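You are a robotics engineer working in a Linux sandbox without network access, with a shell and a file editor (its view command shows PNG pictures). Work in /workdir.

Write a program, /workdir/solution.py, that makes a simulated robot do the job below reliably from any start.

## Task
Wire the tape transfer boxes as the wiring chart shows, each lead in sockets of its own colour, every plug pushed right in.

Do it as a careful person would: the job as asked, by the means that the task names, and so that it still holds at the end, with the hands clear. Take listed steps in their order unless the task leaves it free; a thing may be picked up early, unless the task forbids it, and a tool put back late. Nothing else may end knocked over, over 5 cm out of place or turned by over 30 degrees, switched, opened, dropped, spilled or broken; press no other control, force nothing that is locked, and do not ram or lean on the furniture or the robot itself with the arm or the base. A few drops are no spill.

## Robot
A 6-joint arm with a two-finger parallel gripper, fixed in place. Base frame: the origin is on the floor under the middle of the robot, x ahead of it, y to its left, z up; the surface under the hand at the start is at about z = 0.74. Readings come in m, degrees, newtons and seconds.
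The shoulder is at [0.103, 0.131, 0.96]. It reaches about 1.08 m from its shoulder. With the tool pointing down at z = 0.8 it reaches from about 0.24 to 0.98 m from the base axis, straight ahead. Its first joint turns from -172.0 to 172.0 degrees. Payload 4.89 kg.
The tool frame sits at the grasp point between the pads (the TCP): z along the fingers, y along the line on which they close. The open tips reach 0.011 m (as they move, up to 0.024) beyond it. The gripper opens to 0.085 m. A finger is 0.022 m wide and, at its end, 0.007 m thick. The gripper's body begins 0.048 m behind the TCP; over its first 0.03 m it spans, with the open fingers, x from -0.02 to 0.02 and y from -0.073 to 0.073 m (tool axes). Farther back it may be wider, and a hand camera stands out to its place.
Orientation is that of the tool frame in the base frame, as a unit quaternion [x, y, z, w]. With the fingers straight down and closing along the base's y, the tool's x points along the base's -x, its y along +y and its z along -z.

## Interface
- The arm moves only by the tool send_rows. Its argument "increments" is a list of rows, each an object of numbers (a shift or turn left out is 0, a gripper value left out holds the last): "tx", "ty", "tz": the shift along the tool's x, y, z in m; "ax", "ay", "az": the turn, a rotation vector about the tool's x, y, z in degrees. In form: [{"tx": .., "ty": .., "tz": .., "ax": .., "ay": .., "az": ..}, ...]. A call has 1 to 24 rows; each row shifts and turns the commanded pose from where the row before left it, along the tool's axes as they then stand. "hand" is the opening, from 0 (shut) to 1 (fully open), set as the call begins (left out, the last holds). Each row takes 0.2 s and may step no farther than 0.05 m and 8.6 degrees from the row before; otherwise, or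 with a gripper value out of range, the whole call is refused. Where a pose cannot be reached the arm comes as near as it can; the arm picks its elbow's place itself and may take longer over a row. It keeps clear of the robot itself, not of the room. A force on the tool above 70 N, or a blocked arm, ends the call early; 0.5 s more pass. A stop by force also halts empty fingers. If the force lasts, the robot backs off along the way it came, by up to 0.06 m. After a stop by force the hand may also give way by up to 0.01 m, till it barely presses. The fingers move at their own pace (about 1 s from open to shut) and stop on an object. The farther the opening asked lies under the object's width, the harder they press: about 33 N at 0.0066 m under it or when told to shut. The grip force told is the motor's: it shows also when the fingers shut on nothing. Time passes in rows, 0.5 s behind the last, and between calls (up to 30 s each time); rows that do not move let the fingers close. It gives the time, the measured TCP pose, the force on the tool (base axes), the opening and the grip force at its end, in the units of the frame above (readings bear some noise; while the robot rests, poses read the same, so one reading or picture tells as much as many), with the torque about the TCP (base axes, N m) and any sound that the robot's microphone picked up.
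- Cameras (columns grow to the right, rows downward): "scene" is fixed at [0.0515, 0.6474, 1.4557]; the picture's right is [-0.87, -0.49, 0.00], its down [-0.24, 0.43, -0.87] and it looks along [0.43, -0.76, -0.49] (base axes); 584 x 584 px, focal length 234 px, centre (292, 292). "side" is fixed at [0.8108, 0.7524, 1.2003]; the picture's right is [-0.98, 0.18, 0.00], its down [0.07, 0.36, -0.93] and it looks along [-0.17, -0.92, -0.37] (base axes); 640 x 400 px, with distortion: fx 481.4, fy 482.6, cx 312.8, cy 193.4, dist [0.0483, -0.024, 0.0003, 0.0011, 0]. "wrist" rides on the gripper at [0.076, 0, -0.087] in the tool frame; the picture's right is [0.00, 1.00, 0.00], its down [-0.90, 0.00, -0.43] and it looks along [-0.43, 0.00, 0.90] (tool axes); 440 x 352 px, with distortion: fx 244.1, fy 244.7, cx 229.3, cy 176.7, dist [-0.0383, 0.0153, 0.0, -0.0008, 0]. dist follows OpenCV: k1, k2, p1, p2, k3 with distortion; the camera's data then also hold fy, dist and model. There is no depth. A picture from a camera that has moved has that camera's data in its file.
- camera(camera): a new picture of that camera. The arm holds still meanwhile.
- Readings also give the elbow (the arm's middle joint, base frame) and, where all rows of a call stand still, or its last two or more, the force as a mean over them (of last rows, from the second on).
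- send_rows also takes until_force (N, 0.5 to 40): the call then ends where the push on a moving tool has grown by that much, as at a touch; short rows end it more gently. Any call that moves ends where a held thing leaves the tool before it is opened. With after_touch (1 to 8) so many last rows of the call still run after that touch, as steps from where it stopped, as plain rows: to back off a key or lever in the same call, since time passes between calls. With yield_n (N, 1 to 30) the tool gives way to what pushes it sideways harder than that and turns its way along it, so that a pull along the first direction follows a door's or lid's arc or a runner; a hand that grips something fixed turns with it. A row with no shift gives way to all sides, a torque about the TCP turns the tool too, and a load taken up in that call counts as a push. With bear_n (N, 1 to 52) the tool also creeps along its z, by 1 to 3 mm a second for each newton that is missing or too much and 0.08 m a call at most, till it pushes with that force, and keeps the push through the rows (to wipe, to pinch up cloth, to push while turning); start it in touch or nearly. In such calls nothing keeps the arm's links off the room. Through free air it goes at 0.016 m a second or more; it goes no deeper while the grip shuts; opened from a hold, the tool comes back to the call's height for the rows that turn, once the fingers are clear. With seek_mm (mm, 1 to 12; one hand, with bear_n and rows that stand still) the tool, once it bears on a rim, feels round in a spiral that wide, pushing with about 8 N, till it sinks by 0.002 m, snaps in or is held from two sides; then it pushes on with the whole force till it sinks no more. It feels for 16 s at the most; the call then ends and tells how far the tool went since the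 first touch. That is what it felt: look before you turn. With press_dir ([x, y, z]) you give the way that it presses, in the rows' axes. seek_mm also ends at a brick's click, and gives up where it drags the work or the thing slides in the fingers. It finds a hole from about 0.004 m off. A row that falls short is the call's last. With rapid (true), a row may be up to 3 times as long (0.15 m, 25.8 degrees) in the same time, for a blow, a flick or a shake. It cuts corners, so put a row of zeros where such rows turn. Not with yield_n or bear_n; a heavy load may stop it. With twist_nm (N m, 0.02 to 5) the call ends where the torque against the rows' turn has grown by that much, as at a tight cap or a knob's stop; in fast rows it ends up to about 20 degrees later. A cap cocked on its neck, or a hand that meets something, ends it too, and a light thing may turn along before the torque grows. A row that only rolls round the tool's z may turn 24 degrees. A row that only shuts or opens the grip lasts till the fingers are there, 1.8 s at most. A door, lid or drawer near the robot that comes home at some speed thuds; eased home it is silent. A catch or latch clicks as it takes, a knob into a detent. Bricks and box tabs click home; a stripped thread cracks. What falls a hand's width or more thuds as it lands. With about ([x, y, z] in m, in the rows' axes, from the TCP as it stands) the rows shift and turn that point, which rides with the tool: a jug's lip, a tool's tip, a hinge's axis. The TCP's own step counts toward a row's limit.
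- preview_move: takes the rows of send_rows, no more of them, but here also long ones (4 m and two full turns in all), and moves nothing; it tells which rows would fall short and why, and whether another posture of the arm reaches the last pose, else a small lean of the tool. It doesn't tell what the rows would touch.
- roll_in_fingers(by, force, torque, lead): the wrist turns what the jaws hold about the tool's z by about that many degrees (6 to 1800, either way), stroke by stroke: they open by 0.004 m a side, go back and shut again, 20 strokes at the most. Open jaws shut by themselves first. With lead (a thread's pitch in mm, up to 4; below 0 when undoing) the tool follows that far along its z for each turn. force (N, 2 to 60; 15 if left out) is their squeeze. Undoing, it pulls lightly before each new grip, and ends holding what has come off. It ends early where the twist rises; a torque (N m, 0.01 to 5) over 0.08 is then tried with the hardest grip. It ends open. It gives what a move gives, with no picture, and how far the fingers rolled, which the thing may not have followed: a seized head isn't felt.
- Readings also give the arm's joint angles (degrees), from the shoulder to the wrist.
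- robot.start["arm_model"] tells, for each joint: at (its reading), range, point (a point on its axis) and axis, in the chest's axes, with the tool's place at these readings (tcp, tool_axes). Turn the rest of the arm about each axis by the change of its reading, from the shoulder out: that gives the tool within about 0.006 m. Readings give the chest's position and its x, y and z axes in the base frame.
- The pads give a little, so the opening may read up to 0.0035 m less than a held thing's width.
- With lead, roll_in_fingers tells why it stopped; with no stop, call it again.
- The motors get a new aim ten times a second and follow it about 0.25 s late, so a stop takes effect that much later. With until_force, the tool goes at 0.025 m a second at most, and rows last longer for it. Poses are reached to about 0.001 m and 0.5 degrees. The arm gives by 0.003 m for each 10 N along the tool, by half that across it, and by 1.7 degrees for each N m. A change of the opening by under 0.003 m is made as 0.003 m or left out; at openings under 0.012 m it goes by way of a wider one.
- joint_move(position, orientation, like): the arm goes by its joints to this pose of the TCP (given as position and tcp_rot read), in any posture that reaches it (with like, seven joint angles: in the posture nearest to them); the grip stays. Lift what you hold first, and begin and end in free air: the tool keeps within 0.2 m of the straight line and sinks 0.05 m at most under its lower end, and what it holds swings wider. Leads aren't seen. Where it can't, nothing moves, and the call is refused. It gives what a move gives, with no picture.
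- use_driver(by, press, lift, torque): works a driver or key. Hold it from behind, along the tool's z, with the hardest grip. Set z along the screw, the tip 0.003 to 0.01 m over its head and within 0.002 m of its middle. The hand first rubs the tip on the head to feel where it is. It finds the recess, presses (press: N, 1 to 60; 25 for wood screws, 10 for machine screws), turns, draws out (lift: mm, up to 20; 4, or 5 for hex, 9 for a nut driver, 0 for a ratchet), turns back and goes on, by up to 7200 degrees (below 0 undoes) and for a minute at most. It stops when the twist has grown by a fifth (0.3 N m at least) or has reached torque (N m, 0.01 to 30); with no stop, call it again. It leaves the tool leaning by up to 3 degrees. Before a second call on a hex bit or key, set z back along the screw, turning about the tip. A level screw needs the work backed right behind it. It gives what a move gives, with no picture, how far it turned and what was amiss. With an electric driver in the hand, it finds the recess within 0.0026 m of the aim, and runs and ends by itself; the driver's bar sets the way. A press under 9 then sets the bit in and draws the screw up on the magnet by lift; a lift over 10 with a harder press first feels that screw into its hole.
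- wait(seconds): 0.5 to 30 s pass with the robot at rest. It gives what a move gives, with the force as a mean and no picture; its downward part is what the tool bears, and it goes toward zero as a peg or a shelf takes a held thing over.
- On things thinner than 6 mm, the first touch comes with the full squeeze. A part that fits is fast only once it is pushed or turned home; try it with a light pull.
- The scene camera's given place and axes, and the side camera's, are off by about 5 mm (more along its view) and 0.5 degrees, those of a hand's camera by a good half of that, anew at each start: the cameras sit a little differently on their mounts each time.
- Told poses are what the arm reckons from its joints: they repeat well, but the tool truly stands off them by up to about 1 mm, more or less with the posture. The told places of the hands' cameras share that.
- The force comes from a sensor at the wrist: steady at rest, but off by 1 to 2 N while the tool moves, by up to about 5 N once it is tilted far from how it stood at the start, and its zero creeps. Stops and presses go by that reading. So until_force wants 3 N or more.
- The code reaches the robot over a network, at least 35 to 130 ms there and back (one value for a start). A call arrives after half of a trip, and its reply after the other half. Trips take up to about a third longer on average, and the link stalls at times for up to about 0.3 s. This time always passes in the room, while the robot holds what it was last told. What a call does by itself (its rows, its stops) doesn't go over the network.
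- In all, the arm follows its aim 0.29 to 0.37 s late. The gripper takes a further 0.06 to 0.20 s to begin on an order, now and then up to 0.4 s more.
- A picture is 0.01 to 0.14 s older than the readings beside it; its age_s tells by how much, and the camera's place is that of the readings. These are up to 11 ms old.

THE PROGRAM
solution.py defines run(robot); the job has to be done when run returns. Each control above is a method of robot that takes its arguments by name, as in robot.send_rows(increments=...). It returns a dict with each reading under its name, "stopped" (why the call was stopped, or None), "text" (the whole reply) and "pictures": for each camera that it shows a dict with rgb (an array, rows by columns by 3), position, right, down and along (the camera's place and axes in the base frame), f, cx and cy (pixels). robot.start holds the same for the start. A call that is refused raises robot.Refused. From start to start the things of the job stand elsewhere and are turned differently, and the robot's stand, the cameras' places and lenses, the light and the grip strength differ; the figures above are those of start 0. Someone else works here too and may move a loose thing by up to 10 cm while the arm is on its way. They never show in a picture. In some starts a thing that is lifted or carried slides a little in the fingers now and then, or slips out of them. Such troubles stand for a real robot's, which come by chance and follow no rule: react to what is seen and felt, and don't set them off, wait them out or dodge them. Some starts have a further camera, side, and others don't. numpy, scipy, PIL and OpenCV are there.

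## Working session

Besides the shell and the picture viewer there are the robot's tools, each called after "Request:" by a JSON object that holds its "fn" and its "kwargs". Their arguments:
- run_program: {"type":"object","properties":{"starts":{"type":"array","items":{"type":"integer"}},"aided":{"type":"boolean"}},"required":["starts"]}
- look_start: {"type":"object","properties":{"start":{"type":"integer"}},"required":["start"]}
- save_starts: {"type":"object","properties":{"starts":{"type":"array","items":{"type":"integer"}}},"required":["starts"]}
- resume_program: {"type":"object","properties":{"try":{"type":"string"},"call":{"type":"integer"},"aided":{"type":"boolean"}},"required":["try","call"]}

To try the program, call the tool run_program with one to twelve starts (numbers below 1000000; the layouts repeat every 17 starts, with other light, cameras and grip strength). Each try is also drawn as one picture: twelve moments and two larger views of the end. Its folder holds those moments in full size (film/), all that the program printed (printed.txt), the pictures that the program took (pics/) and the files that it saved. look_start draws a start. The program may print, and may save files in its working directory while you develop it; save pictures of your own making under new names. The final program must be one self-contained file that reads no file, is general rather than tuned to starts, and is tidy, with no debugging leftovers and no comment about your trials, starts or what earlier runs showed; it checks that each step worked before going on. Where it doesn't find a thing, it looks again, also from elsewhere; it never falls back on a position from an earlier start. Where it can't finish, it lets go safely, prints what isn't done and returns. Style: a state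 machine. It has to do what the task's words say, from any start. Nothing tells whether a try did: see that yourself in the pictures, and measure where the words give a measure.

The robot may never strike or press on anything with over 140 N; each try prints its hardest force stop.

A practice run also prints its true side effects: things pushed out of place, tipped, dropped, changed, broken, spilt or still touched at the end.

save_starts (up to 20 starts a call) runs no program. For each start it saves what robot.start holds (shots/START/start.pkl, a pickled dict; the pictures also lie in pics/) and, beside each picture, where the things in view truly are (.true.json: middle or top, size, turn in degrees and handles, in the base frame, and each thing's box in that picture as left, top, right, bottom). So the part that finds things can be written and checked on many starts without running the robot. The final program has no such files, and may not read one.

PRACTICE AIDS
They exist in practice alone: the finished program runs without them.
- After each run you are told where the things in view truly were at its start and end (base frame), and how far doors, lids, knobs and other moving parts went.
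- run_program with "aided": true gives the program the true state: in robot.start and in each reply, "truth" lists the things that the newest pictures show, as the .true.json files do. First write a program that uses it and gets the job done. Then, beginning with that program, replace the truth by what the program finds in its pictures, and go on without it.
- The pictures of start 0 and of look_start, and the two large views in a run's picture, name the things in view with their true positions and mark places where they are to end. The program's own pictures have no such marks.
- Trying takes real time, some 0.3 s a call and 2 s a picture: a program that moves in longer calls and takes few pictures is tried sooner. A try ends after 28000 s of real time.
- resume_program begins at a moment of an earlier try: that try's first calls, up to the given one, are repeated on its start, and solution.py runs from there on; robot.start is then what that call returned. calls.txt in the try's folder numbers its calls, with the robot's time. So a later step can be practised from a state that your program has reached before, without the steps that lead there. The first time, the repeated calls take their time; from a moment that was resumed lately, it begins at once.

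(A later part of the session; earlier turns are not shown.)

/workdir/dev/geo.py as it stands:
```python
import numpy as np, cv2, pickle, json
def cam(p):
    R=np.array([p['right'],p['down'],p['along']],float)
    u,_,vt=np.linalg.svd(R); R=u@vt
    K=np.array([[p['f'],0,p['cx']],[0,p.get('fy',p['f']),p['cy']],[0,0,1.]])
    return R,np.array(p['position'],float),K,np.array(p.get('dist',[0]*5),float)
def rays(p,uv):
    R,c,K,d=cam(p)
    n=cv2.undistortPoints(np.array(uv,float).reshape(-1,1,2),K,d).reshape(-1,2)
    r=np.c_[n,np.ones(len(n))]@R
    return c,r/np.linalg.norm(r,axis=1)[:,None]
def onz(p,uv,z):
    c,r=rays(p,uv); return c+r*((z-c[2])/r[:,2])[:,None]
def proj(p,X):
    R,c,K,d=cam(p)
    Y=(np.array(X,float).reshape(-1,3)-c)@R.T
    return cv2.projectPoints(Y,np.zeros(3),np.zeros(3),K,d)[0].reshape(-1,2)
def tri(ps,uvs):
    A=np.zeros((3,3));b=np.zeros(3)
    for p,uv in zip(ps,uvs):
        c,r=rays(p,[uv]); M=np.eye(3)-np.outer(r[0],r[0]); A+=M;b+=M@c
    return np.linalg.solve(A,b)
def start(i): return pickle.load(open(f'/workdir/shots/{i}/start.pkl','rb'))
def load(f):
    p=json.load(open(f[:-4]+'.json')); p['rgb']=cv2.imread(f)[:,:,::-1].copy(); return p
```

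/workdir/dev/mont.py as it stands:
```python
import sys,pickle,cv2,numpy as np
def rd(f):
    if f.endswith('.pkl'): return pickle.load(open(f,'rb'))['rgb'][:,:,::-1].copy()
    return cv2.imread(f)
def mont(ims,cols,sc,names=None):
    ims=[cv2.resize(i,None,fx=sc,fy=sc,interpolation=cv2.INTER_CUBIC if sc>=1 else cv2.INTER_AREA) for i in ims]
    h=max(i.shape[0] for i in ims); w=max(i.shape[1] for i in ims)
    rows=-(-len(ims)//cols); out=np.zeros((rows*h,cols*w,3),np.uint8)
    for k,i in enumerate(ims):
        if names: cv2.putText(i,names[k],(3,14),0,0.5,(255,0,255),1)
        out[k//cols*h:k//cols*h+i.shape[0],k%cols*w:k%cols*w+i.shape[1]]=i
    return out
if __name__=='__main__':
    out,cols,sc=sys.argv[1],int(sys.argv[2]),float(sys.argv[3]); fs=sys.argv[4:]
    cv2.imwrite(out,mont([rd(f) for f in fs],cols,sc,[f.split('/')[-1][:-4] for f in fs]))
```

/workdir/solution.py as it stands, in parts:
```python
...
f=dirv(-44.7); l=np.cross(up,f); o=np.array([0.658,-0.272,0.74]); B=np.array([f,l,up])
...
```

```bash
mkdir -p /workdir/src; cd /workdir/src; cat > 00_head.py <<'EOF'
"""Wire the tape transfer boxes as the wiring chart shows.

All planning is done in the bench frame: x into the boxes (0 on their fronts),
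y to the left along them, z up from the bench top. Lengths are in metres and
angles in degrees.
"""
import itertools
from dataclasses import dataclass, field

import cv2
import numpy as np
from scipy import ndimage
from scipy.optimize import least_squares, minimize
from scipy.spatial import cKDTree
from scipy.spatial.transform import Rotation

AHEAD, LEFT, UP = np.eye(3)
YELLOW, WHITE, RED = COLOURS = ("yellow", "white", "red")

# The row of boxes: sockets from left to right, and their places along the row.
BENCH_TOP = 0.74
SOCKET_Z = 0.040
SOCKET_COLOURS = (YELLOW, WHITE, RED, YELLOW, YELLOW, WHITE, RED, WHITE, RED,
                  YELLOW, WHITE, RED, YELLOW, WHITE, YELLOW, WHITE)
SOCKET_Y = np.array([470, 426, 382, 298, 254, 192, 148, 104, 60,
                     0, -44, -88, -132, -176, -254, -298]) / 1000

# The hand, in the tool frame.
MAX_OPENING = 0.085
CAMERA_AT = np.array([0.076, 0.0, -0.087])
CAMERA_PITCH = 25.5


def unit(v):
    return v / np.maximum(np.linalg.norm(v, axis=-1, keepdims=True), 1e-12)


def heading(yaw):
    return np.array([np.cos(np.radians(yaw)), np.sin(np.radians(yaw)), 0.0])


def yaw_of(v):
    return float(np.degrees(np.arctan2(v[1], v[0])))


def wrap(angle):
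    return (angle + 180.0) % 360.0 - 180.0


def turn(axis, angle):
    return cv2.Rodrigues(np.asarray(axis, float) * np.radians(angle))[0]


def tool_axes(yaw, tilt=0.0, roll=0.0):
    """The hand faces `yaw`, leans back by `tilt` and to its right by `roll`."""
    down = np.diag([-1.0, 1.0, -1.0])
    return turn(UP, yaw) @ turn(AHEAD, roll) @ turn(LEFT, -tilt) @ down
EOF
cat > 10_arm.py <<'EOF'


# ---------------------------------------------------------------- arm and camera

class Kinematics:
    """Tells which poses (base frame) the arm reaches."""

    def __init__(self, start):
        model = start["arm_model"]
        axes, origin = np.array(start["chest axes"]).T, np.array(start["chest position"])
        self.home, self.limits = np.radians(model["at"]), np.radians(model["range"])
        self.points = np.array(model["point"]) @ axes.T + origin
        self.axes = np.array(model["axis"]) @ axes.T
        self.tcp = axes @ model["tcp"] + origin
        self.tool = axes @ np.array(model["tool_axes"]).T

    def forward(self, joints):
        rot, shift, axes, points = np.eye(3), np.zeros(3), [], []
        for axis, point, angle in zip(self.axes, self.points, joints - self.home):
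            axes.append(rot @ axis)
            points.append(rot @ point + shift)
            step = cv2.Rodrigues(axis * angle)[0]
            shift, rot = shift + rot @ (point - step @ point), rot @ step
        return rot @ self.tcp + shift, rot @ self.tool, np.array(axes), np.array(points)

    def elbow_bend(self, position, rot):
        """The elbow's bend at this pose, or 0 if the pose is out of reach."""
        joints = self.home.copy()
        for _ in range(30):
            tcp, tool, axes, points = self.forward(joints)
            error = np.r_[position - tcp, 0.3 * cv2.Rodrigues(rot @ tool.T)[0].ravel()]
            if np.linalg.norm(error) < 3e-4:
                return float(np.degrees(joints[3]))
            jac = np.r_[np.cross(axes, tcp - points).T, 0.3 * axes.T]
            step = jac.T @ np.linalg.solve(jac @ jac.T + 1e-4 * np.eye(6), error)
            joints = np.clip(joints + step * min(1.0, 0.4 / np.abs(step).max()), *self.limits.T)
        return 0.0


class View:
    """A wrist picture with its camera's pose in the bench frame."""

    def __init__(self, picture, opening):
        self.rgb, self.opening = np.ascontiguousarray(picture["rgb"]), opening
        self.told_centre = np.array(picture["position"], float)
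        u, _, vt = np.linalg.svd(np.array([picture[k] for k in ("right", "down", "along")], float))
        self.told_rot = u @ vt
        self.focal = np.array([picture["f"], picture.get("fy", picture["f"])], float)
        self.principal = np.array([picture["cx"], picture["cy"]], float)
        self.dist = np.array(picture.get("dist", np.zeros(5)), float)
        self.rot, self.centre = self.told_rot, self.told_centre

    def place(self, axes, origin, mount):
        """Express the pose in the frame (axes, origin), with the mount's error taken out."""
        self.rot = cv2.Rodrigues(mount[:3])[0] @ self.told_rot @ axes
        self.centre = axes.T @ (self.told_centre + mount[3:] @ self.told_rot - origin)
        return self

    def pixels(self, local):
        """Pixels of points that are given in the camera's own frame."""
        depth = np.maximum(local[..., 2], 1e-3)
        x, y = np.clip(local[..., 0] / depth, -2, 2), np.clip(local[..., 1] / depth, -2, 2)
        k1, k2, p1, p2, k3 = self.dist
        r2 = x * x + y * y
        gain = 1 + r2 * (k1 + r2 * (k2 + r2 * k3))
        return np.stack([x * gain + 2 * p1 * x * y + p2 * (r2 + 2 * x * x),
                         y * gain + p1 * (r2 + 2 * y * y) + 2 * p2 * x * y], -1) * self.focal + self.principal

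    def project(self, points):
        return self.pixels((np.asarray(points) - self.centre) @ self.rot.T)

    def on_plane(self, pixels, axis, level):
        """Where the pixels' rays meet the plane on which coordinate `axis` is `level`."""
        matrix = np.eye(3)
        matrix[[0, 1], [0, 1]], matrix[:2, 2] = self.focal, self.principal
        flat = cv2.undistortPoints(np.asarray(pixels, float).reshape(-1, 1, 2), matrix, self.dist)
        rays = np.c_[flat[:, 0], np.ones(len(flat))] @ self.rot
        return self.centre + rays * ((level - self.centre[axis]) / rays[:, axis])[:, None]


class Arm:
    """Moves the tool in the bench frame and keeps track of the commanded pose."""

    def __init__(self, robot):
        self.robot, self.reply = robot, robot.start
        self.kinematics = Kinematics(robot.start)
        self.axes, self.origin = np.eye(3), np.array([0.0, 0.0, BENCH_TOP])
        self.mount = np.zeros(6)
        self.sync()

    @property
    def position(self):
        return self.axes.T @ (np.array(self.reply["position"]) - self.origin)

    @property
    def rot(self):
        return self.axes.T @ Rotation.from_quat(self.reply["tcp_rot"]).as_matrix()

    @property
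    def force(self):
        return self.axes.T @ np.array(self.reply.get("mean force", self.reply["contact_force"]))

    @property
    def opening(self):
        return self.reply["opening"]

    def sync(self):
        self.aim, self.aim_rot = self.position, self.rot

    def set_frame(self, axes, origin):
        self.aim = axes.T @ (self.axes @ self.aim + self.origin - origin)
        self.aim_rot = axes.T @ self.axes @ self.aim_rot
        self.axes, self.origin = axes, origin

    def bend(self, position, rot):
        return self.kinematics.elbow_bend(self.axes @ position + self.origin, self.axes @ rot)

    def rows_to(self, position, rot, step, swing):
        """Rows of a straight move from the commanded pose, which they advance."""
        twist = Rotation.from_matrix(self.aim_rot.T @ rot).as_rotvec(degrees=True)
        count = int(np.ceil(max(np.linalg.norm(position - self.aim) / step, np.linalg.norm(twist) / swing, 1e-9)))
        rows = []
        for i in range(count):
            axes = self.aim_rot @ Rotation.from_rotvec(twist * i / count, degrees=True).as_matrix()
            values = np.r_[axes.T @ (position - self.aim), twist] / count
            rows.append(dict(zip(("tx", "ty", "tz", "ax", "ay", "az"), map(float, values))))
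        self.aim, self.aim_rot = np.array(position, float), rot
        return rows

    def send(self, rows, opening=None, **options):
        """Run the rows; True if nothing stopped them."""
        if opening is not None:
            options["hand"] = float(np.clip(opening / MAX_OPENING, 0, 1))
        for first in range(0, len(rows), 24):
            self.reply = self.robot.send_rows(increments=rows[first:first + 24], **options)
            if self.reply["stopped"]:
                self.sync()
                return False
        return True

    def move(self, *poses, step=0.045, swing=8.0, rest=0, **options):
        """Go through the poses, each a position or a pair (position, axes)."""
        rows = []
        for pose in poses:
            position, rot = pose if isinstance(pose, tuple) else (pose, self.aim_rot)
            rows += self.rows_to(position, rot, step, swing)
        return self.send(rows + [{}] * rest, **options)

    def view(self, picture=None):
        picture = picture or self.robot.camera(camera="wrist")["pictures"]["wrist"]
        return View(picture, self.opening).place(self.axes, self.origin, self.mount)

    def viewpoint(self, target, distance, yaw, pitch):
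        """A reachable pose whose camera looks at `target`, `pitch` off the vertical."""
        for nearer in np.arange(0.0, 0.4, 0.02):
            rot = tool_axes(yaw, pitch - CAMERA_PITCH)
            along = rot @ turn(LEFT, -CAMERA_PITCH) @ UP
            position = target - distance * along - rot @ CAMERA_AT - nearer * LEFT * np.sign(self.side(target))
            if self.bend(position, rot) > 25:
                break
        return position, rot

    def side(self, point):
        """How far to the left of the robot's base a point lies."""
        return point[1] + (self.axes.T @ self.origin)[1]
EOF
cat > 20_bench.py <<'EOF'


# ---------------------------------------------------------------- the boxes

def colour_strength(rgb):
    """How strongly each pixel shows each of the three colours."""
    r, g, b = rgb.astype(np.float32).transpose(2, 0, 1)
    low, high = np.minimum(np.minimum(r, g), b), np.maximum(np.maximum(r, g), b)
    return {YELLOW: np.minimum(r, g) - b,
            RED: r - np.maximum(g, b) - np.maximum(g - b, 0),
            WHITE: low - 0.5 * (high - low)}


def round_spots(view):
    """Small round spots of colour, placed at the sockets' height: (points, colours)."""
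    points, colours = [], []
    for colour, strength in colour_strength(view.rgb).items():
        spot = cv2.GaussianBlur(strength, (0, 0), 2.2) - cv2.GaussianBlur(strength, (0, 0), 5)
        smooth = cv2.GaussianBlur(strength, (0, 0), 3)
        xx, yy, xy = (cv2.Sobel(smooth, -1, *order) for order in ((2, 0), (0, 2), (1, 1)))
        peak = (spot == cv2.dilate(spot, np.ones((9, 9)))) & (spot > (12 if colour == WHITE else 4))
        pixels = np.argwhere(peak & (xx * yy - xy * xy > 0.13 * (xx + yy) ** 2))[:, ::-1]
        if len(pixels):
            points += list(view.on_plane(pixels, 2, SOCKET_Z)[:, :2])
            colours += [colour] * len(pixels)
    return np.array(points).reshape(-1, 2), np.array(colours)


def match_socket_row(view):
    """Find the row of sockets in a view: (sockets matched, origin, yaw), or None if in doubt."""
    points, colours = round_spots(view)
    wanted = np.array(SOCKET_COLOURS)
    same = wanted[:, None] == colours[None]
    fits = []
    for i, j in itertools.permutations(range(len(points)), 2):
        if colours[i] == WHITE or not 0.06 < np.linalg.norm(points[i] - points[j]) < 0.35:
            continue
        left = unit(points[i] - points[j])
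        ahead = np.array([left[1], -left[0]])
        across, along = (points - points[i]) @ ahead, (points - points[i]) @ left
        near = np.abs(across) < 0.008
        if near.sum() < 4 or ahead @ (points[i] - view.centre[:2]) < 0:
            continue
        for k in np.flatnonzero(same[:, i]):
            miss = np.hypot(along[near] - (SOCKET_Y - SOCKET_Y[k])[:, None], across[near])
            miss = np.where(same[:, near], miss, 1.0).min(1)
            fits.append((np.maximum(0, 1 - (miss / 0.01) ** 2).sum(), points[i] - left * SOCKET_Y[k], yaw_of(ahead)))
    if not fits:
        return None
    score, origin, yaw = max(fits, key=lambda fit: fit[0])
    rival = max((s for s, o, y in fits if np.linalg.norm(o - origin) > 0.03 or abs(wrap(y - yaw)) > 10), default=0)
    return (score, origin, yaw) if score > max(6.5, rival + 2) else None
EOF
cd /workdir; cat > dev/rec.py <<'EOF'


import pickle as _pk, time as _tm
class _Rec:
    def __init__(s,r):
        s._r=r; s.start=r.start; s.Refused=r.Refused; s.f=open('log.pkl','wb'); _pk.dump(('start',{},r.start),s.f); s.n=0
    def __getattr__(s,name):
        fn=getattr(s._r,name)
        def call(**kw):
            out=fn(**kw); s.n+=1; _pk.dump((name,kw,out),s.f); s.f.flush(); return out
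        return call
EOF
cat src/*.py dev/rec.py > solution.py; cat >> solution.py <<'EOF'
def run(robot):
    robot=_Rec(robot); arm=Arm(robot)
    fit=match_socket_row(arm.view(robot.start['pictures']['wrist']))
    home=arm.position
    for yaw in (0,-50,50,-100,100):
        if fit: break
        arm.move((home,tool_axes(yaw,20))); fit=match_socket_row(arm.view()); print('look',yaw,fit)
    print(fit)
    arm.set_frame(turn(UP,fit[2]),np.r_[fit[1],BENCH_TOP])
    V={}
    def look(name,t,dist,yaw,pitch):
        p,R=arm.viewpoint(np.array(t),dist,yaw,pitch)
        ok=arm.move((p,R),rest=1); V[name]=arm.view(); print(name,np.round(p,3),ok,np.round((arm.position-p)*1000,1),arm.reply['joint angles'],arm.reply['time'],arm.reply['stopped'])
    look('chart',(0.13,0.10,0.30),0.44,0,88)
    for k,(y,yaw,pitch,dist) in enumerate([(0.40,25,50,0.22),(0.30,-15,62,0.2),(0.18,25,42,0.22),(0.03,-25,55,0.2),(-0.10,25,60,0.22),(-0.22,-20,45,0.22)]):
        look(f's{k}',(0,y,0.05),dist,yaw,pitch)
    for k,y in enumerate([-0.3,-0.11,0.08,0.27,0.46]):
        look(f't{k}',(-0.02,y,0),0.37,0,15)
    _pk.dump(({k:v.__dict__ for k,v in V.items()},arm.axes,arm.origin),open('views.pkl','wb'))
EOF
```

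```text
(no output)
```

Request:
{"fn": "run_program", "kwargs": {"starts": [0,5,13]}}

```text
start 0: the program ran to its end; ended at 27 s after 24 calls; force stops 0; side effects: none; picture: runs/008_start0/film.png
truly, at the start (base frame, m): yellow lead middle [0.767, 0.162, 0.742]; yellow plug middle [0.895, 0.16, 0.746], turned -102.0 degrees; yellow plug middle [0.885, 0.113, 0.746], turned -102.0 degrees; white lead middle [0.597, 0.066, 0.743]; white plug middle [0.692, -0.023, 0.746], turned -141.0 degrees; white plug middle [0.641, -0.053, 0.746], turned -150.0 degrees; red lead middle [0.72, 0.042, 0.742]; red plug middle [0.833, -0.017, 0.746], turned -128.0 degrees; red plug middle [0.804, -0.054, 0.746], turned -128.0 degrees; yellow lead middle [0.645, -0.03, 0.742]; yellow plug middle [0.739, -0.117, 0.746], turned -142.0 degrees; yellow plug middle [0.701, -0.145, 0.746], turned -143.0 degrees; white lead middle [0.494, -0.166, 0.742]; white plug middle [0.589, -0.252, 0.746], turned -143.0 degrees; white plug middle [0.55, -0.281, 0.746], turned -143.0 degrees; red lead middle [0.588, -0.086, 0.742]
truly, at the end (base frame, m): yellow lead middle [0.767, 0.162, 0.742]; yellow plug middle [0.895, 0.16, 0.746], turned -102.0 degrees; yellow plug middle [0.885, 0.113, 0.746], turned -102.0 degrees; white lead middle [0.597, 0.066, 0.743]; white plug middle [0.692, -0.023, 0.746], turned -141.0 degrees; white plug middle [0.641, -0.053, 0.746], turned -150.0 degrees; red lead middle [0.72, 0.042, 0.742]; red plug middle [0.833, -0.017, 0.746], turned -128.0 degrees; red plug middle [0.804, -0.054, 0.746], turned -128.0 degrees; yellow lead middle [0.645, -0.03, 0.742]; yellow plug middle [0.739, -0.117, 0.746], turned -142.0 degrees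; yellow plug middle [0.701, -0.145, 0.746], turned -143.0 degrees; white lead middle [0.494, -0.166, 0.742]; white plug middle [0.589, -0.252, 0.746], turned -143.0 degrees; white plug middle [0.55, -0.281, 0.746], turned -143.0 degrees; red lead middle [0.588, -0.086, 0.742]
(np.float64(13.01281859240538), array([ 0.65916573, -0.27340656]), -45.433486657614246)
chart [-0.197  0.1    0.343] True [-0.3  0.4 -0.1] [-6.5, 4.2, 0.0, 129.8, 190.2, 123.9, 20.5] 3.2 None
s0 [-0.057  0.373  0.144] True [-0.7  0.2 -0.5] [-5.4, 43.8, 0.0, 77.5, 145.1, 96.2, 13.5] 5.9 None
s1 [-0.062  0.316  0.119] True [-0.3  0.3  0. ] [-1.2, 45.6, 0.0, 82.2, 148.8, 120.9, 53.1] 8.1 None
s2 [-0.045  0.159  0.152] True [-0.   0.5 -0.2] [-22.1, 28.7, 0.0, 98.6, 143.8, 89.6, -1.6] 10.2 None
s3 [-0.05   0.053  0.126] True [ 0.7  0.4 -0. ] [-22.6, 28.1, 0.0, 110.5, 159.6, 111.2, 43.7] 12.6 None
s4 [-0.071 -0.133  0.131] True [0.3 0.5 0.2] [-57.9, 17.0, 0.0, 134.4, 180.2, 69.8, -32.3] 15.0 None
s5 [-0.052 -0.201  0.149] True [0.5 0.3 0.1] [-54.1, 15.1, 0.0, 121.7, 155.9, 93.7, 10.7] 17.1 None
t0 [-0.057 -0.3    0.258] True [0.4 0.4 0.2] [-64.4, 16.1, 0.0, 90.9, 97.0, 93.2, -18.6] 19.1 None
t1 [-0.057 -0.11   0.258] True [ 1.1  0.6 -0.4] [-46.3, 17.4, 0.0, 89.1, 96.1, 90.0, -0.7] 21.1 None
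t2 [-0.057  0.08   0.258] True [-0.3  0.5 -0.5] [-29.2, 26.0, 0.0, 77.2, 93.1, 87.0, 16.1] 23.0 None
t3 [-0.057  0.27   0.258] True [-0.6  0.1  0.3] [-15.3, 41.9, 0.0, 51.6, 84.5, 84.7, 29.9] 25.9 None
t4 [-0.057  0.36   0.258] True [-0.8  0.2  0.4] [-9.9, 54.8, 0.0, 28.5, 74.7, 83.9, 35.2] 27.2 None

start 5: the program ran to its end; ended at 29 s after 26 calls; force stops 0; side effects: none; picture: runs/008_start5/film.png
truly, at the start (base frame, m): yellow lead middle [0.913, 0.046, 0.745]; yellow plug middle [1.041, 0.072, 0.746], turned -85.0 degrees; yellow plug middle [1.036, 0.026, 0.746], turned -93.0 degrees; white lead middle [0.777, 0.013, 0.742]; white plug middle [0.891, -0.043, 0.746], turned -129.0 degrees; white plug middle [0.862, -0.083, 0.746], turned -129.0 degrees; red lead middle [0.897, 0.088, 0.743]; red plug middle [0.985, -0.005, 0.747], turned -145.0 degrees; red plug middle [0.943, -0.031, 0.746], turned -144.0 degrees; yellow lead middle [0.754, 0.0, 0.745]; yellow plug middle [0.829, -0.112, 0.746], turned -151.0 degrees; yellow plug middle [0.786, -0.112, 0.746], turned -149.0 degrees; white lead middle [0.599, -0.206, 0.742]; white plug middle [0.67, -0.316, 0.746], turned -153.0 degrees; white plug middle [0.628, -0.325, 0.746], turned -156.0 degrees; red lead middle [0.716, -0.102, 0.742]
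truly, at the end (base frame, m): yellow lead middle [0.913, 0.046, 0.745]; yellow plug middle [1.041, 0.072, 0.746], turned -85.0 degrees; yellow plug middle [1.036, 0.026, 0.746], turned -93.0 degrees; white lead middle [0.777, 0.013, 0.742]; white plug middle [0.891, -0.043, 0.746], turned -129.0 degrees; white plug middle [0.862, -0.083, 0.746], turned -129.0 degrees; red lead middle [0.897, 0.088, 0.743]; red plug middle [0.985, -0.005, 0.747], turned -145.0 degrees; red plug middle [0.943, -0.031, 0.746], turned -144.0 degrees; yellow lead middle [0.754, 0.0, 0.745]; yellow plug middle [0.829, -0.112, 0.746], turned -151.0 degrees; yellow plug middle [0.786, -0.112, 0.746], turned -149.0 degrees; white lead middle [0.599, -0.206, 0.742]; white plug middle [0.67, -0.316, 0.746], turned -153.0 degrees; white plug middle [0.628, -0.325, 0.746], turned -156.0 degrees; red lead middle [0.716, -0.102, 0.742]
look 0 (np.float64(7.5100541943642565), array([ 0.76944406, -0.3085423 ]), -45.12684697758906)
(np.float64(7.5100541943642565), array([ 0.76944406, -0.3085423 ]), -45.12684697758906)
chart [-0.197  0.1    0.343] True [-0.1 -0.7  1. ] [-9.6, 16.8, 0.0, 114.1, 188.3, 121.0, 18.3] 4.6 None
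s0 [-0.057  0.373  0.144] True [-0.7 -0.4  0.8] [-7.1, 58.6, 0.0, 48.7, 131.1, 95.4, 12.0] 7.7 None
s1 [-0.062  0.316  0.119] True [ 0.4 -0.2  0.7] [-3.5, 58.7, 0.0, 56.2, 137.4, 119.9, 50.6] 10.0 None
s2 [-0.045  0.159  0.152] True [0.6 0.3 0.7] [-21.4, 41.8, 0.0, 75.6, 134.1, 89.6, -1.3] 12.3 None
s3 [-0.05   0.053  0.126] True [-0.  -0.2  0.2] [-21.8, 39.5, 0.0, 89.6, 150.0, 111.4, 44.1] 14.8 None
s4 [-0.071 -0.133  0.131] True [ 0.3 -0.8  0.6] [-49.7, 27.8, 0.0, 116.2, 175.0, 73.5, -25.2] 17.3 None
s5 [-0.052 -0.201  0.149] True [ 0.3 -0.6  0.4] [-47.4, 27.0, 0.0, 103.2, 148.8, 95.7, 16.8] 19.6 None
t0 [-0.057 -0.3    0.258] True [ 0.  -0.7  0.4] [-57.5, 29.6, 0.0, 71.4, 90.8, 91.8, -12.3] 21.8 None
t1 [-0.057 -0.11   0.258] True [ 0.  -0.5  0. ] [-41.9, 32.7, 0.0, 66.6, 88.9, 89.3, 3.1] 23.9 None
t2 [-0.057  0.08   0.258] True [ 0.2 -0.3  0.7] [-27.6, 43.6, 0.0, 48.4, 82.1, 86.7, 17.2] 26.0 None
t3 [-0.057  0.19   0.258] True [-0.2  0.1  1.1] [-20.3, 56.2, 0.0, 25.4, 72.2, 85.5, 24.4] 27.8 None
t4 [-0.057  0.18   0.258] True [-0.5 -0.7  0.5] [-20.9, 54.4, 0.0, 28.9, 73.9, 85.6, 23.7] 29.2 None

start 13: the program ran to its end; ended at 26 s after 24 calls; force stops 0; side effects: none; picture: runs/008_start13/film.png
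truly, at the start (base frame, m): yellow lead middle [0.792, 0.097, 0.74]; yellow plug middle [0.893, 0.019, 0.746], turned -139.0 degrees; yellow plug middle [0.857, -0.013, 0.746], turned -139.0 degrees; white lead middle [0.672, -0.118, 0.742]; white plug middle [0.785, -0.177, 0.746], turned -129.0 degrees; white plug middle [0.755, -0.215, 0.746], turned -129.0 degrees; red lead middle [0.794, -0.12, 0.742]; red plug middle [0.897, -0.196, 0.746], turned -137.0 degrees; red plug middle [0.862, -0.229, 0.746], turned -137.0 degrees; yellow lead middle [0.656, -0.204, 0.742]; yellow plug middle [0.759, -0.279, 0.746], turned -137.0 degrees; yellow plug middle [0.724, -0.312, 0.746], turned -137.0 degrees; white lead middle [0.505, -0.397, 0.742]; white plug middle [0.612, -0.465, 0.746], turned -133.0 degrees; white plug middle [0.58, -0.5, 0.746], turned -134.0 degrees; red lead middle [0.59, -0.286, 0.742]
truly, at the end (base frame, m): yellow lead middle [0.792, 0.097, 0.74]; yellow plug middle [0.893, 0.019, 0.746], turned -139.0 degrees; yellow plug middle [0.857, -0.013, 0.746], turned -139.0 degrees; white lead middle [0.672, -0.118, 0.742]; white plug middle [0.785, -0.177, 0.746], turned -129.0 degrees; white plug middle [0.755, -0.215, 0.746], turned -129.0 degrees; red lead middle [0.794, -0.12, 0.742]; red plug middle [0.897, -0.196, 0.746], turned -137.0 degrees; red plug middle [0.862, -0.229, 0.746], turned -137.0 degrees; yellow lead middle [0.656, -0.204, 0.742]; yellow plug middle [0.759, -0.279, 0.746], turned -137.0 degrees; yellow plug middle [0.724, -0.312, 0.746], turned -137.0 degrees; white lead middle [0.505, -0.397, 0.742]; white plug middle [0.612, -0.465, 0.746], turned -133.0 degrees; white plug middle [0.58, -0.5, 0.746], turned -134.0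 degrees; red lead middle [0.59, -0.286, 0.742]
(np.float64(14.596084830969676), array([ 0.69893281, -0.45929568]), -45.09365693729113)
chart [-0.197  0.1    0.343] True [0.3 0.8 0.1] [-31.1, 10.7, 0.0, 123.2, 195.7, 102.4, 6.4] 3.1 None
s0 [-0.057  0.373  0.144] True [-0.5  0.8 -0.5] [-18.8, 49.6, 0.0, 66.9, 141.2, 90.5, 1.2] 5.9 None
s1 [-0.062  0.316  0.119] True [-0.5  0.4  0. ] [-15.4, 50.5, 0.0, 74.3, 152.6, 114.7, 38.4] 8.0 None
s2 [-0.045  0.159  0.152] True [-0.1  0.3  0.3] [-34.8, 39.0, 0.0, 80.6, 135.5, 85.6, -14.2] 10.2 None
s3 [-0.05   0.053  0.126] True [-0.2  0.6 -0. ] [-36.2, 38.2, 0.0, 93.3, 156.8, 106.0, 30.4] 12.5 None
s4 [-0.071 -0.133  0.131] True [ 0.3  0.7 -0.1] [-64.4, 31.5, 0.0, 107.6, 165.4, 66.7, -38.9] 14.9 None
s5 [-0.052 -0.201  0.149] True [ 0.2  1.2 -0.2] [-60.9, 32.5, 0.0, 94.2, 146.0, 91.2, 3.8] 17.1 None
t0 [-0.057 -0.3    0.258] True [ 0.3 -0.1 -0.3] [-67.7, 41.4, 0.0, 52.5, 84.3, 93.8, -22.5] 19.1 None
t1 [-0.057 -0.11   0.258] True [ 0.6  0.3 -0.4] [-53.8, 38.3, 0.0, 57.6, 85.7, 91.5, -8.8] 21.1 None
t2 [-0.057  0.08   0.258] True [-0.3  0.4 -0.3] [-39.6, 42.8, 0.0, 49.8, 82.4, 88.9, 5.3] 23.1 None
t3 [-0.057  0.23   0.258] True [-0.4  0.6  0. ] [-29.1, 54.0, 0.0, 29.7, 73.7, 87.1, 15.6] 24.8 None
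t4 [-0.057  0.24   0.258] True [-0.4  0.   0.3] [-28.4, 55.1, 0.0, 27.6, 72.8, 86.9, 16.2] 26.0 None
```

```bash
cd /workdir; cat > dev/lib.py <<'EOF'
import sys,glob,pickle,types,cv2,numpy as np
sys.path.insert(0,'/workdir/dev')
from mont import mont
S=types.ModuleType('S'); sys.modules['S']=S
exec(compile(''.join(open(f).read() for f in sorted(glob.glob('/workdir/src/*.py'))),'S','exec'),S.__dict__)
def views(run):
    V,axes,origin=pickle.load(open(f'/workdir/runs/{run}/views.pkl','rb')); out={}
    for k,d in V.items():
        v=S.View.__new__(S.View); v.__dict__.update(d); out[k]=v
    return out,axes,origin
def log(run):
    out=[]
    with open(f'/workdir/runs/{run}/log.pkl','rb') as f:
        while True:
            try: out.append(pickle.load(f))
            except Exception: return out
def show(ims,cols,sc,names=None,fn='m'):
    cv2.imwrite(f'/workdir/v/{fn}.png',mont([np.ascontiguousarray(i[:,:,::-1]) for i in ims],cols,sc,names))
EOF
cd dev; python3 -c "
from lib import *
V,_,_=views('008_start13'); V5,_,_=views('008_start5')
k=['chart','s0','s3','s5','t0','t2']
show([V[x].rgb for x in k]+[V5[x].rgb for x in ['chart','t1','t3']],3,1.25,k+['c','t1','t3'])"
```

```text
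(no output)
```

View /workdir/v/m.png

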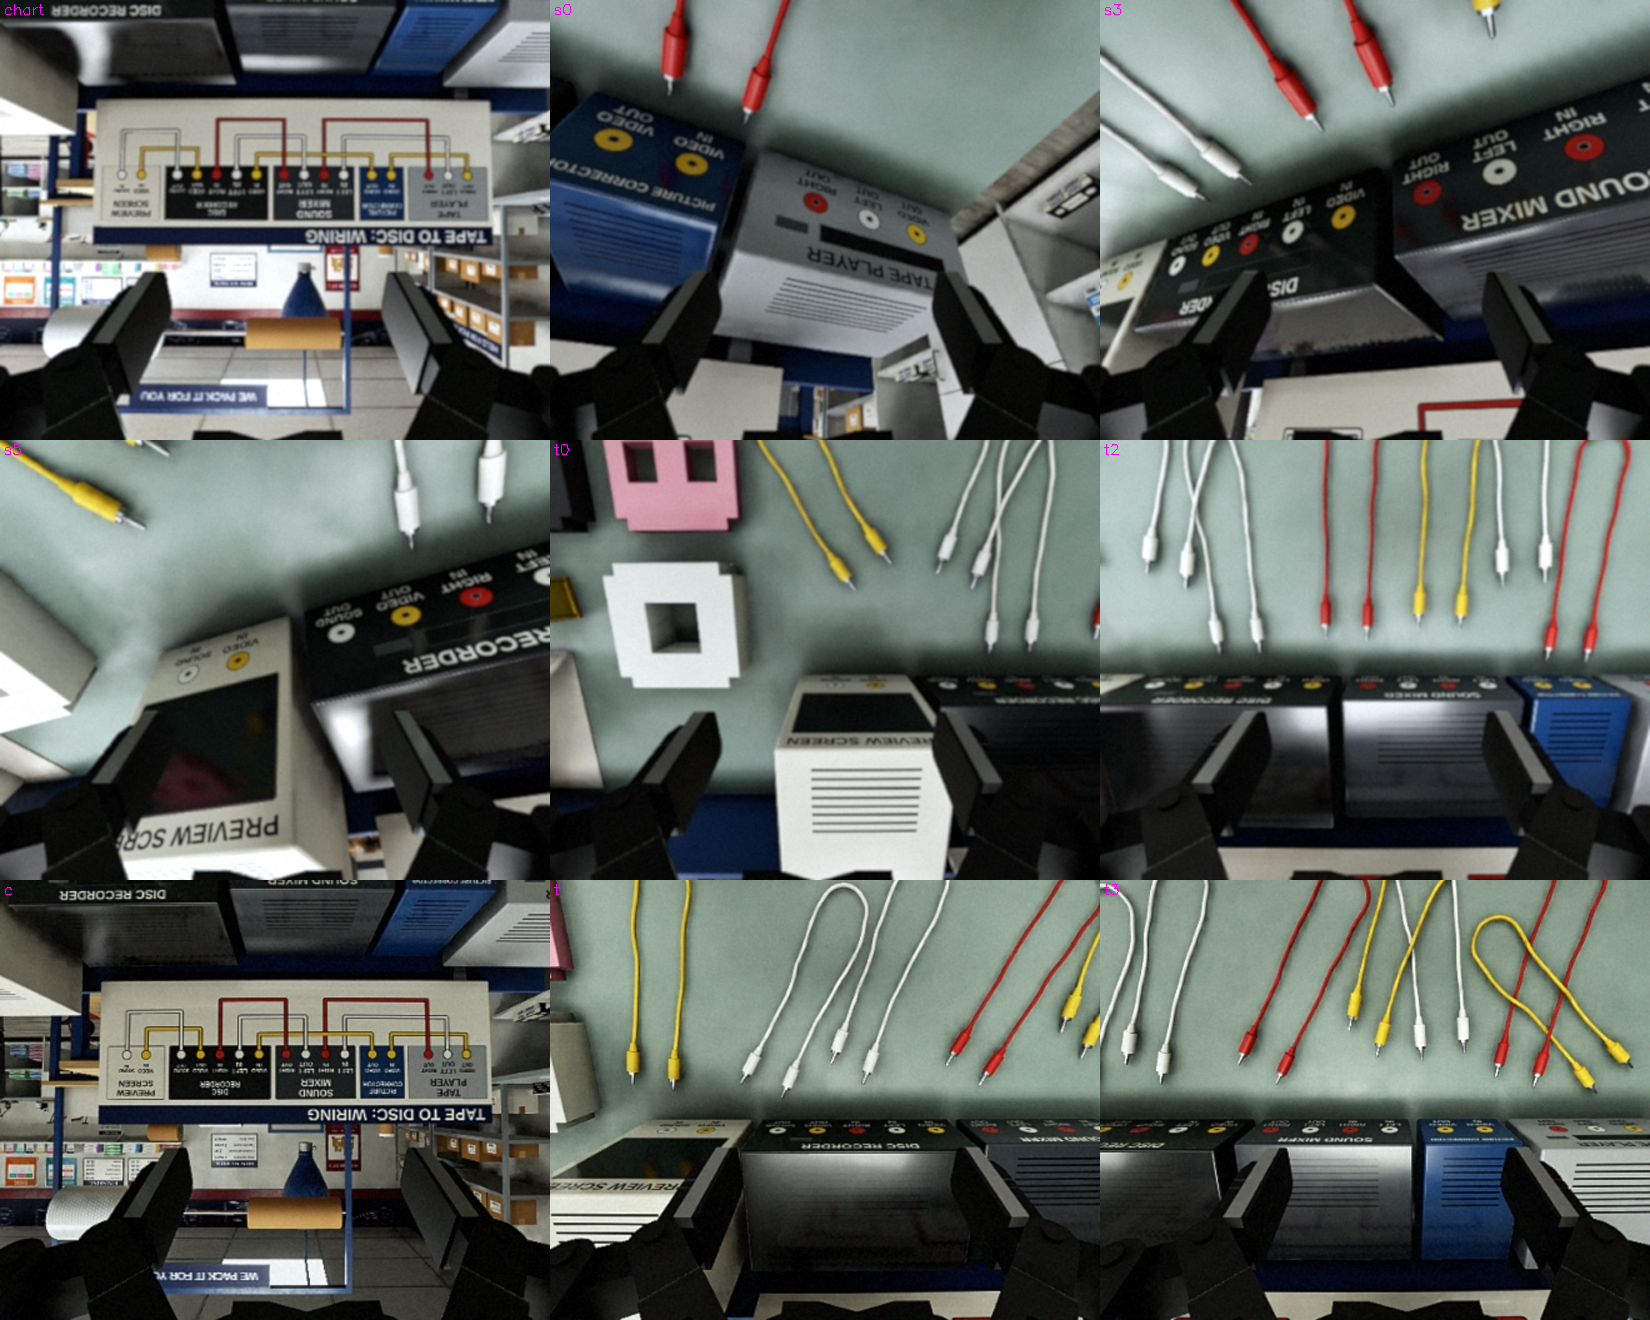

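```bash
cd /workdir/src; python3 - <<'EOF'
s=open('10_arm.py').read()
i=s.index('    def viewpoint(')
s=s[:i]+'''    def viewpoint(self, target, distance, yaw, pitch):
        """A pose whose camera looks at `target`, `pitch` off the vertical.

        Where that is out of reach, the camera looks slantwise from the robot's side.
        """
        outward = np.sign(target[1] + (self.axes.T @ self.origin)[1])
        for slant in range(0, 60, 5):
            rot = turn(AHEAD, outward * slant) @ tool_axes(yaw, pitch - CAMERA_PITCH)
            position = target - distance * (rot @ turn(LEFT, -CAMERA_PITCH) @ UP) - rot @ CAMERA_AT
            if self.bend(position, rot) > 22:
                break
        return position, rot

    def look_at(self, target, distance, yaw, pitch):
        self.move(self.viewpoint(np.array(target, float), distance, yaw, pitch), rest=1, opening=MAX_OPENING)
        return self.view()
'''
s=s.replace('''    def on_plane(''','''    def clear(self, pixels):
        """Which pixels lie in the picture and are not hidden by the open fingers."""
        u, v = np.moveaxis(pixels, -1, 0)
        height, width = self.rgb.shape[:2]
        x, y = np.moveaxis((pixels - self.principal) / self.focal, -1, 0)
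        x = np.abs(x)
        hidden = (y > 0.13) & (x > 0.30) & (x < 0.52 + 0.75 * (y - 0.13)) | (y > 0.38) & (x > 0.30) | (y > 0.64)
        return (u > 1) & (v > 1) & (u < width - 2) & (v < height - 2) & ~hidden

    def resample(self, points, image=None):
        """The picture as seen at a grid of points."""
        pixels = self.project(points).astype(np.float32)
        return cv2.remap(self.rgb if image is None else image, pixels, None, cv2.INTER_CUBIC,
                         borderMode=cv2.BORDER_REPLICATE)

    def on_plane(''')
open('10_arm.py','w').write(s)
EOF
cat >> 20_bench.py <<'EOF'


def upright_grid(x, ys, zs):
    """Points on a plane parallel to the box fronts: a row for each z, a column for each y."""
    y, z = np.meshgrid(ys, zs)
    return np.stack([np.full_like(y, x), y, z], -1)


def see_socket(view, place, reach):
    """The pixel of the socket's hole within `reach` of `place`, or None."""
    cell, radius = 0.0004, 17
    if not view.clear(view.project(place + 0.012 * np.array([LEFT, -LEFT, UP, -UP]))).all():
        return None
    half = radius + round(reach / cell)
    steps = np.arange(-half, half + 1) * cell
    patch = view.resample(upright_grid(place[0], place[1] + steps, place[2] + steps))[..., 0].astype(np.float32)
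    distance = np.hypot(*np.mgrid[-radius:radius + 1, -radius:radius + 1]).astype(np.float32)
    disc = distance <= radius
    ring = np.clip((distance - 4) / 5, 0, 1)
    ring = (ring - ring[disc].mean()) * disc
    inner = np.s_[radius:-radius, radius:-radius]
    contrast = cv2.filter2D(patch, -1, ring / np.linalg.norm(ring))[inner]
    total, squares = (cv2.filter2D(p, -1, disc.astype(np.float32))[inner] for p in (patch, patch * patch))
    likeness = contrast / np.sqrt(squares - total ** 2 / disc.sum() + 25 * disc.sum())
    row, col = np.unravel_index(np.argmax(contrast * likeness * (likeness > 0)), contrast.shape)
    if likeness[row, col] < 0.7 or not (0 < row < len(contrast) - 1 and 0 < col < len(contrast) - 1):
        return None
    shift = [at + 0.5 * (a - c) / min(a - 2 * b + c, -1e-6) - (half - radius) for at, (a, b, c) in
             ((col, contrast[row, col - 1:col + 2]), (row, contrast[row - 1:row + 2, col]))]
    return view.project(place + cell * np.array([0.0, *shift]))


def survey_sockets(arm, views, sockets):
    """Fit the bench frame, the camera's mounting error and the sockets' places to the views.

    Sets the first two in `arm`; returns the places and how often each socket was seen.
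    """
    seen = [(view, k, see_socket(view, sockets[k], 0.008)) for view in views for k in range(len(sockets))
            if np.linalg.norm(sockets[k] - view.centre) < 0.33]
    seen = [entry for entry in seen if entry[2] is not None]

    def unpack(p):
        places = np.c_[p[26:], SOCKET_Y + p[10:26], np.full(len(sockets), SOCKET_Z)]
        return arm.axes @ turn(UP, np.degrees(p[3])), arm.origin + p[:3], p[4:10], places

    def errors(p):
        axes, origin, mount, places = unpack(p)
        for view in views:
            view.place(axes, origin, mount)
        misses = [(view.project(places[k]) - pixel) / 0.4 for view, k, pixel in seen]
        return np.r_[np.ravel(misses), p[:4] / 0.03, p[4:7] / 0.006, p[7:10] / 0.003, p[10:] / 0.002]

    fit = least_squares(errors, np.r_[np.zeros(4), arm.mount, np.zeros(2 * len(sockets))],
                        loss="soft_l1", x_scale=0.002).x
    miss = np.linalg.norm(errors(fit)[:2 * len(seen)].reshape(-1, 2), axis=1)
    axes, origin, arm.mount, places = unpack(fit)
    arm.set_frame(axes, origin)
    return places, np.bincount(np.array([k for _, k, _ in seen], int)[miss < 4], minlength=len(sockets))
EOF
cd ../dev; cat > t_cal.py <<'EOF'
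from lib import *
import time
class A: 
    def set_frame(s,a,o): s.axes,s.origin=a,o
np.set_printoptions(linewidth=200,suppress=True)
for run in sys.argv[1:]:
    V,axes,origin=views(run); a=A(); a.axes,a.origin,a.mount=axes,origin,np.zeros(6)
    vs=[v for k,v in V.items() if k[0]=='s']
    s=np.c_[np.zeros(16),S.SOCKET_Y,np.full(16,0.04)]
    for it in range(2):
        t=time.time(); s,n=S.survey_sockets(a,vs,s)
    res=[]
    for v in vs:
        for k in range(16):
            if np.linalg.norm(s[k]-v.centre)<0.33:
                p=S.see_socket(v,s[k],0.004)
                if p is not None: res.append(v.project(s[k])-p)
    print(run,'%.1fs'%(time.time()-t),np.round(a.origin,4),round(S.yaw_of(a.axes[:,0]),2),np.round(np.degrees(a.mount[:3]),2),np.round(a.mount[3:]*1000,1),'rms',np.round(np.sqrt(np.mean(np.square(res))),2),n)
    print('   x',np.round(s[:,0]*1000,1)); print('   dy',np.round((s[:,1]-S.SOCKET_Y)*1000,1))
EOF
python3 t_cal.py 008_start0 008_start5 008_start13
```

```text
008_start0 0.4s [ 0.6629 -0.2771  0.7391] -44.97 [0.11 0.25 0.31] [ 1.7  0.3 -2. ] rms 0.08 [1 2 2 2 3 2 3 3 2 2 2 2 3 2 2 1]
   x [ 0.  -0.   0.   0.1  0.1 -0.  -0.  -0.  -0.1 -0.2 -0.3  0.1  0.   0.1  0.1 -0. ]
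   dy [ 0.4  0.6  0.7  0.6  0.6  0.5  0.5  0.5  0.5 -0.4 -0.3 -0.2 -0.4 -0.5 -2.7 -2.7]
008_start5 0.5s [ 0.7691 -0.3117  0.7397] -44.95 [-0.17 -0.07  0.01] [-3.8  1.9 -1.1] rms 0.09 [1 2 2 2 3 2 3 3 3 2 2 3 3 2 2 1]
   x [-0.1 -0.   0.  -0.   0.1  0.1  0.  -0.   0.1  0.  -0.1 -0.   0.1  0.  -0.1 -0. ]
   dy [ 0.1  0.4  0.4  0.7  0.7  0.4  0.6  0.6  0.7 -0.2 -0.3 -0.4 -0.3 -0.2 -2.2 -2.2]
008_start13 0.5s [ 0.6987 -0.4529  0.7384] -44.91 [-0.07 -0.15  0.14] [ 4.6 -0.1  0.7] rms 0.09 [1 2 2 2 3 2 3 3 3 2 2 3 3 2 2 1]
   x [ 0.1 -0.1 -0.1 -0.1 -0.1 -0.   0.1  0.   0.1  0.2  0.   0.   0.1 -0.  -0.  -0.2]
   dy [ 0.3  0.3  0.4  0.5  0.6  0.7  0.6  0.7  0.6 -0.3 -0.3 -0.3 -0.3 -0.3 -2.4 -2.5]
```

```bash
cd /workdir/src; python3 - <<'EOF'
s=open('00_head.py').read()
s=s.replace('''[470, 426, 382, 298, 254, 192, 148, 104, 60,
                     0, -44, -88, -132, -176, -254, -298]''','''[471, 427, 383, 299, 255, 193, 149, 105, 61,
                     0, -44, -88, -132, -176, -256, -300]''')
open('00_head.py','w').write(s)
EOF
cd ../dev; python3 -c "
from lib import *
ims=[]
for r in ['008_start13','008_start5']:
    V,_,_=views(r); v=V['chart']
    ims.append(v.resample(S.upright_grid(0.13,np.arange(0.5,-0.3,-0.0005),np.arange(0.40,0.10,-0.0005))))
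show(ims,1,1)
V,_,_=views('008_start0')
from geo import tri
import pickle
a1=pickle.load(open('../runs/002_start0/a1.pkl','rb'))
import geo
c=V['chart']; p=dict(position=c.told_centre,right=c.told_rot[0],down=c.told_rot[1],along=c.told_rot[2],f=c.focal[0],fy=c.focal[1],cx=c.principal[0],cy=c.principal[1],dist=c.dist)
for x in (0.10,0.13,0.16):
    _,axes,o=views('008_start0')
    v=S.View(a1,0).place(axes,o,np.zeros(6)); print(x,v.on_plane([((1200-792)/1.8,445/1.8),((915-792)/1.8,326/1.8),((1512-792)/1.8,327/1.8)],0,x))
"
```

```text
0.1 [[ 0.1         0.09878186  0.22542663]
 [ 0.1        -0.14786608  0.12693672]
 [ 0.1         0.37601798  0.12728232]]
0.13 [[ 0.13        0.09895039  0.22616893]
 [ 0.13       -0.16775812  0.11966855]
 [ 0.13        0.39873492  0.12004226]]
0.16 [[ 0.16        0.09911893  0.22691122]
 [ 0.16       -0.18765017  0.11240038]
 [ 0.16        0.42145186  0.11280219]]
```

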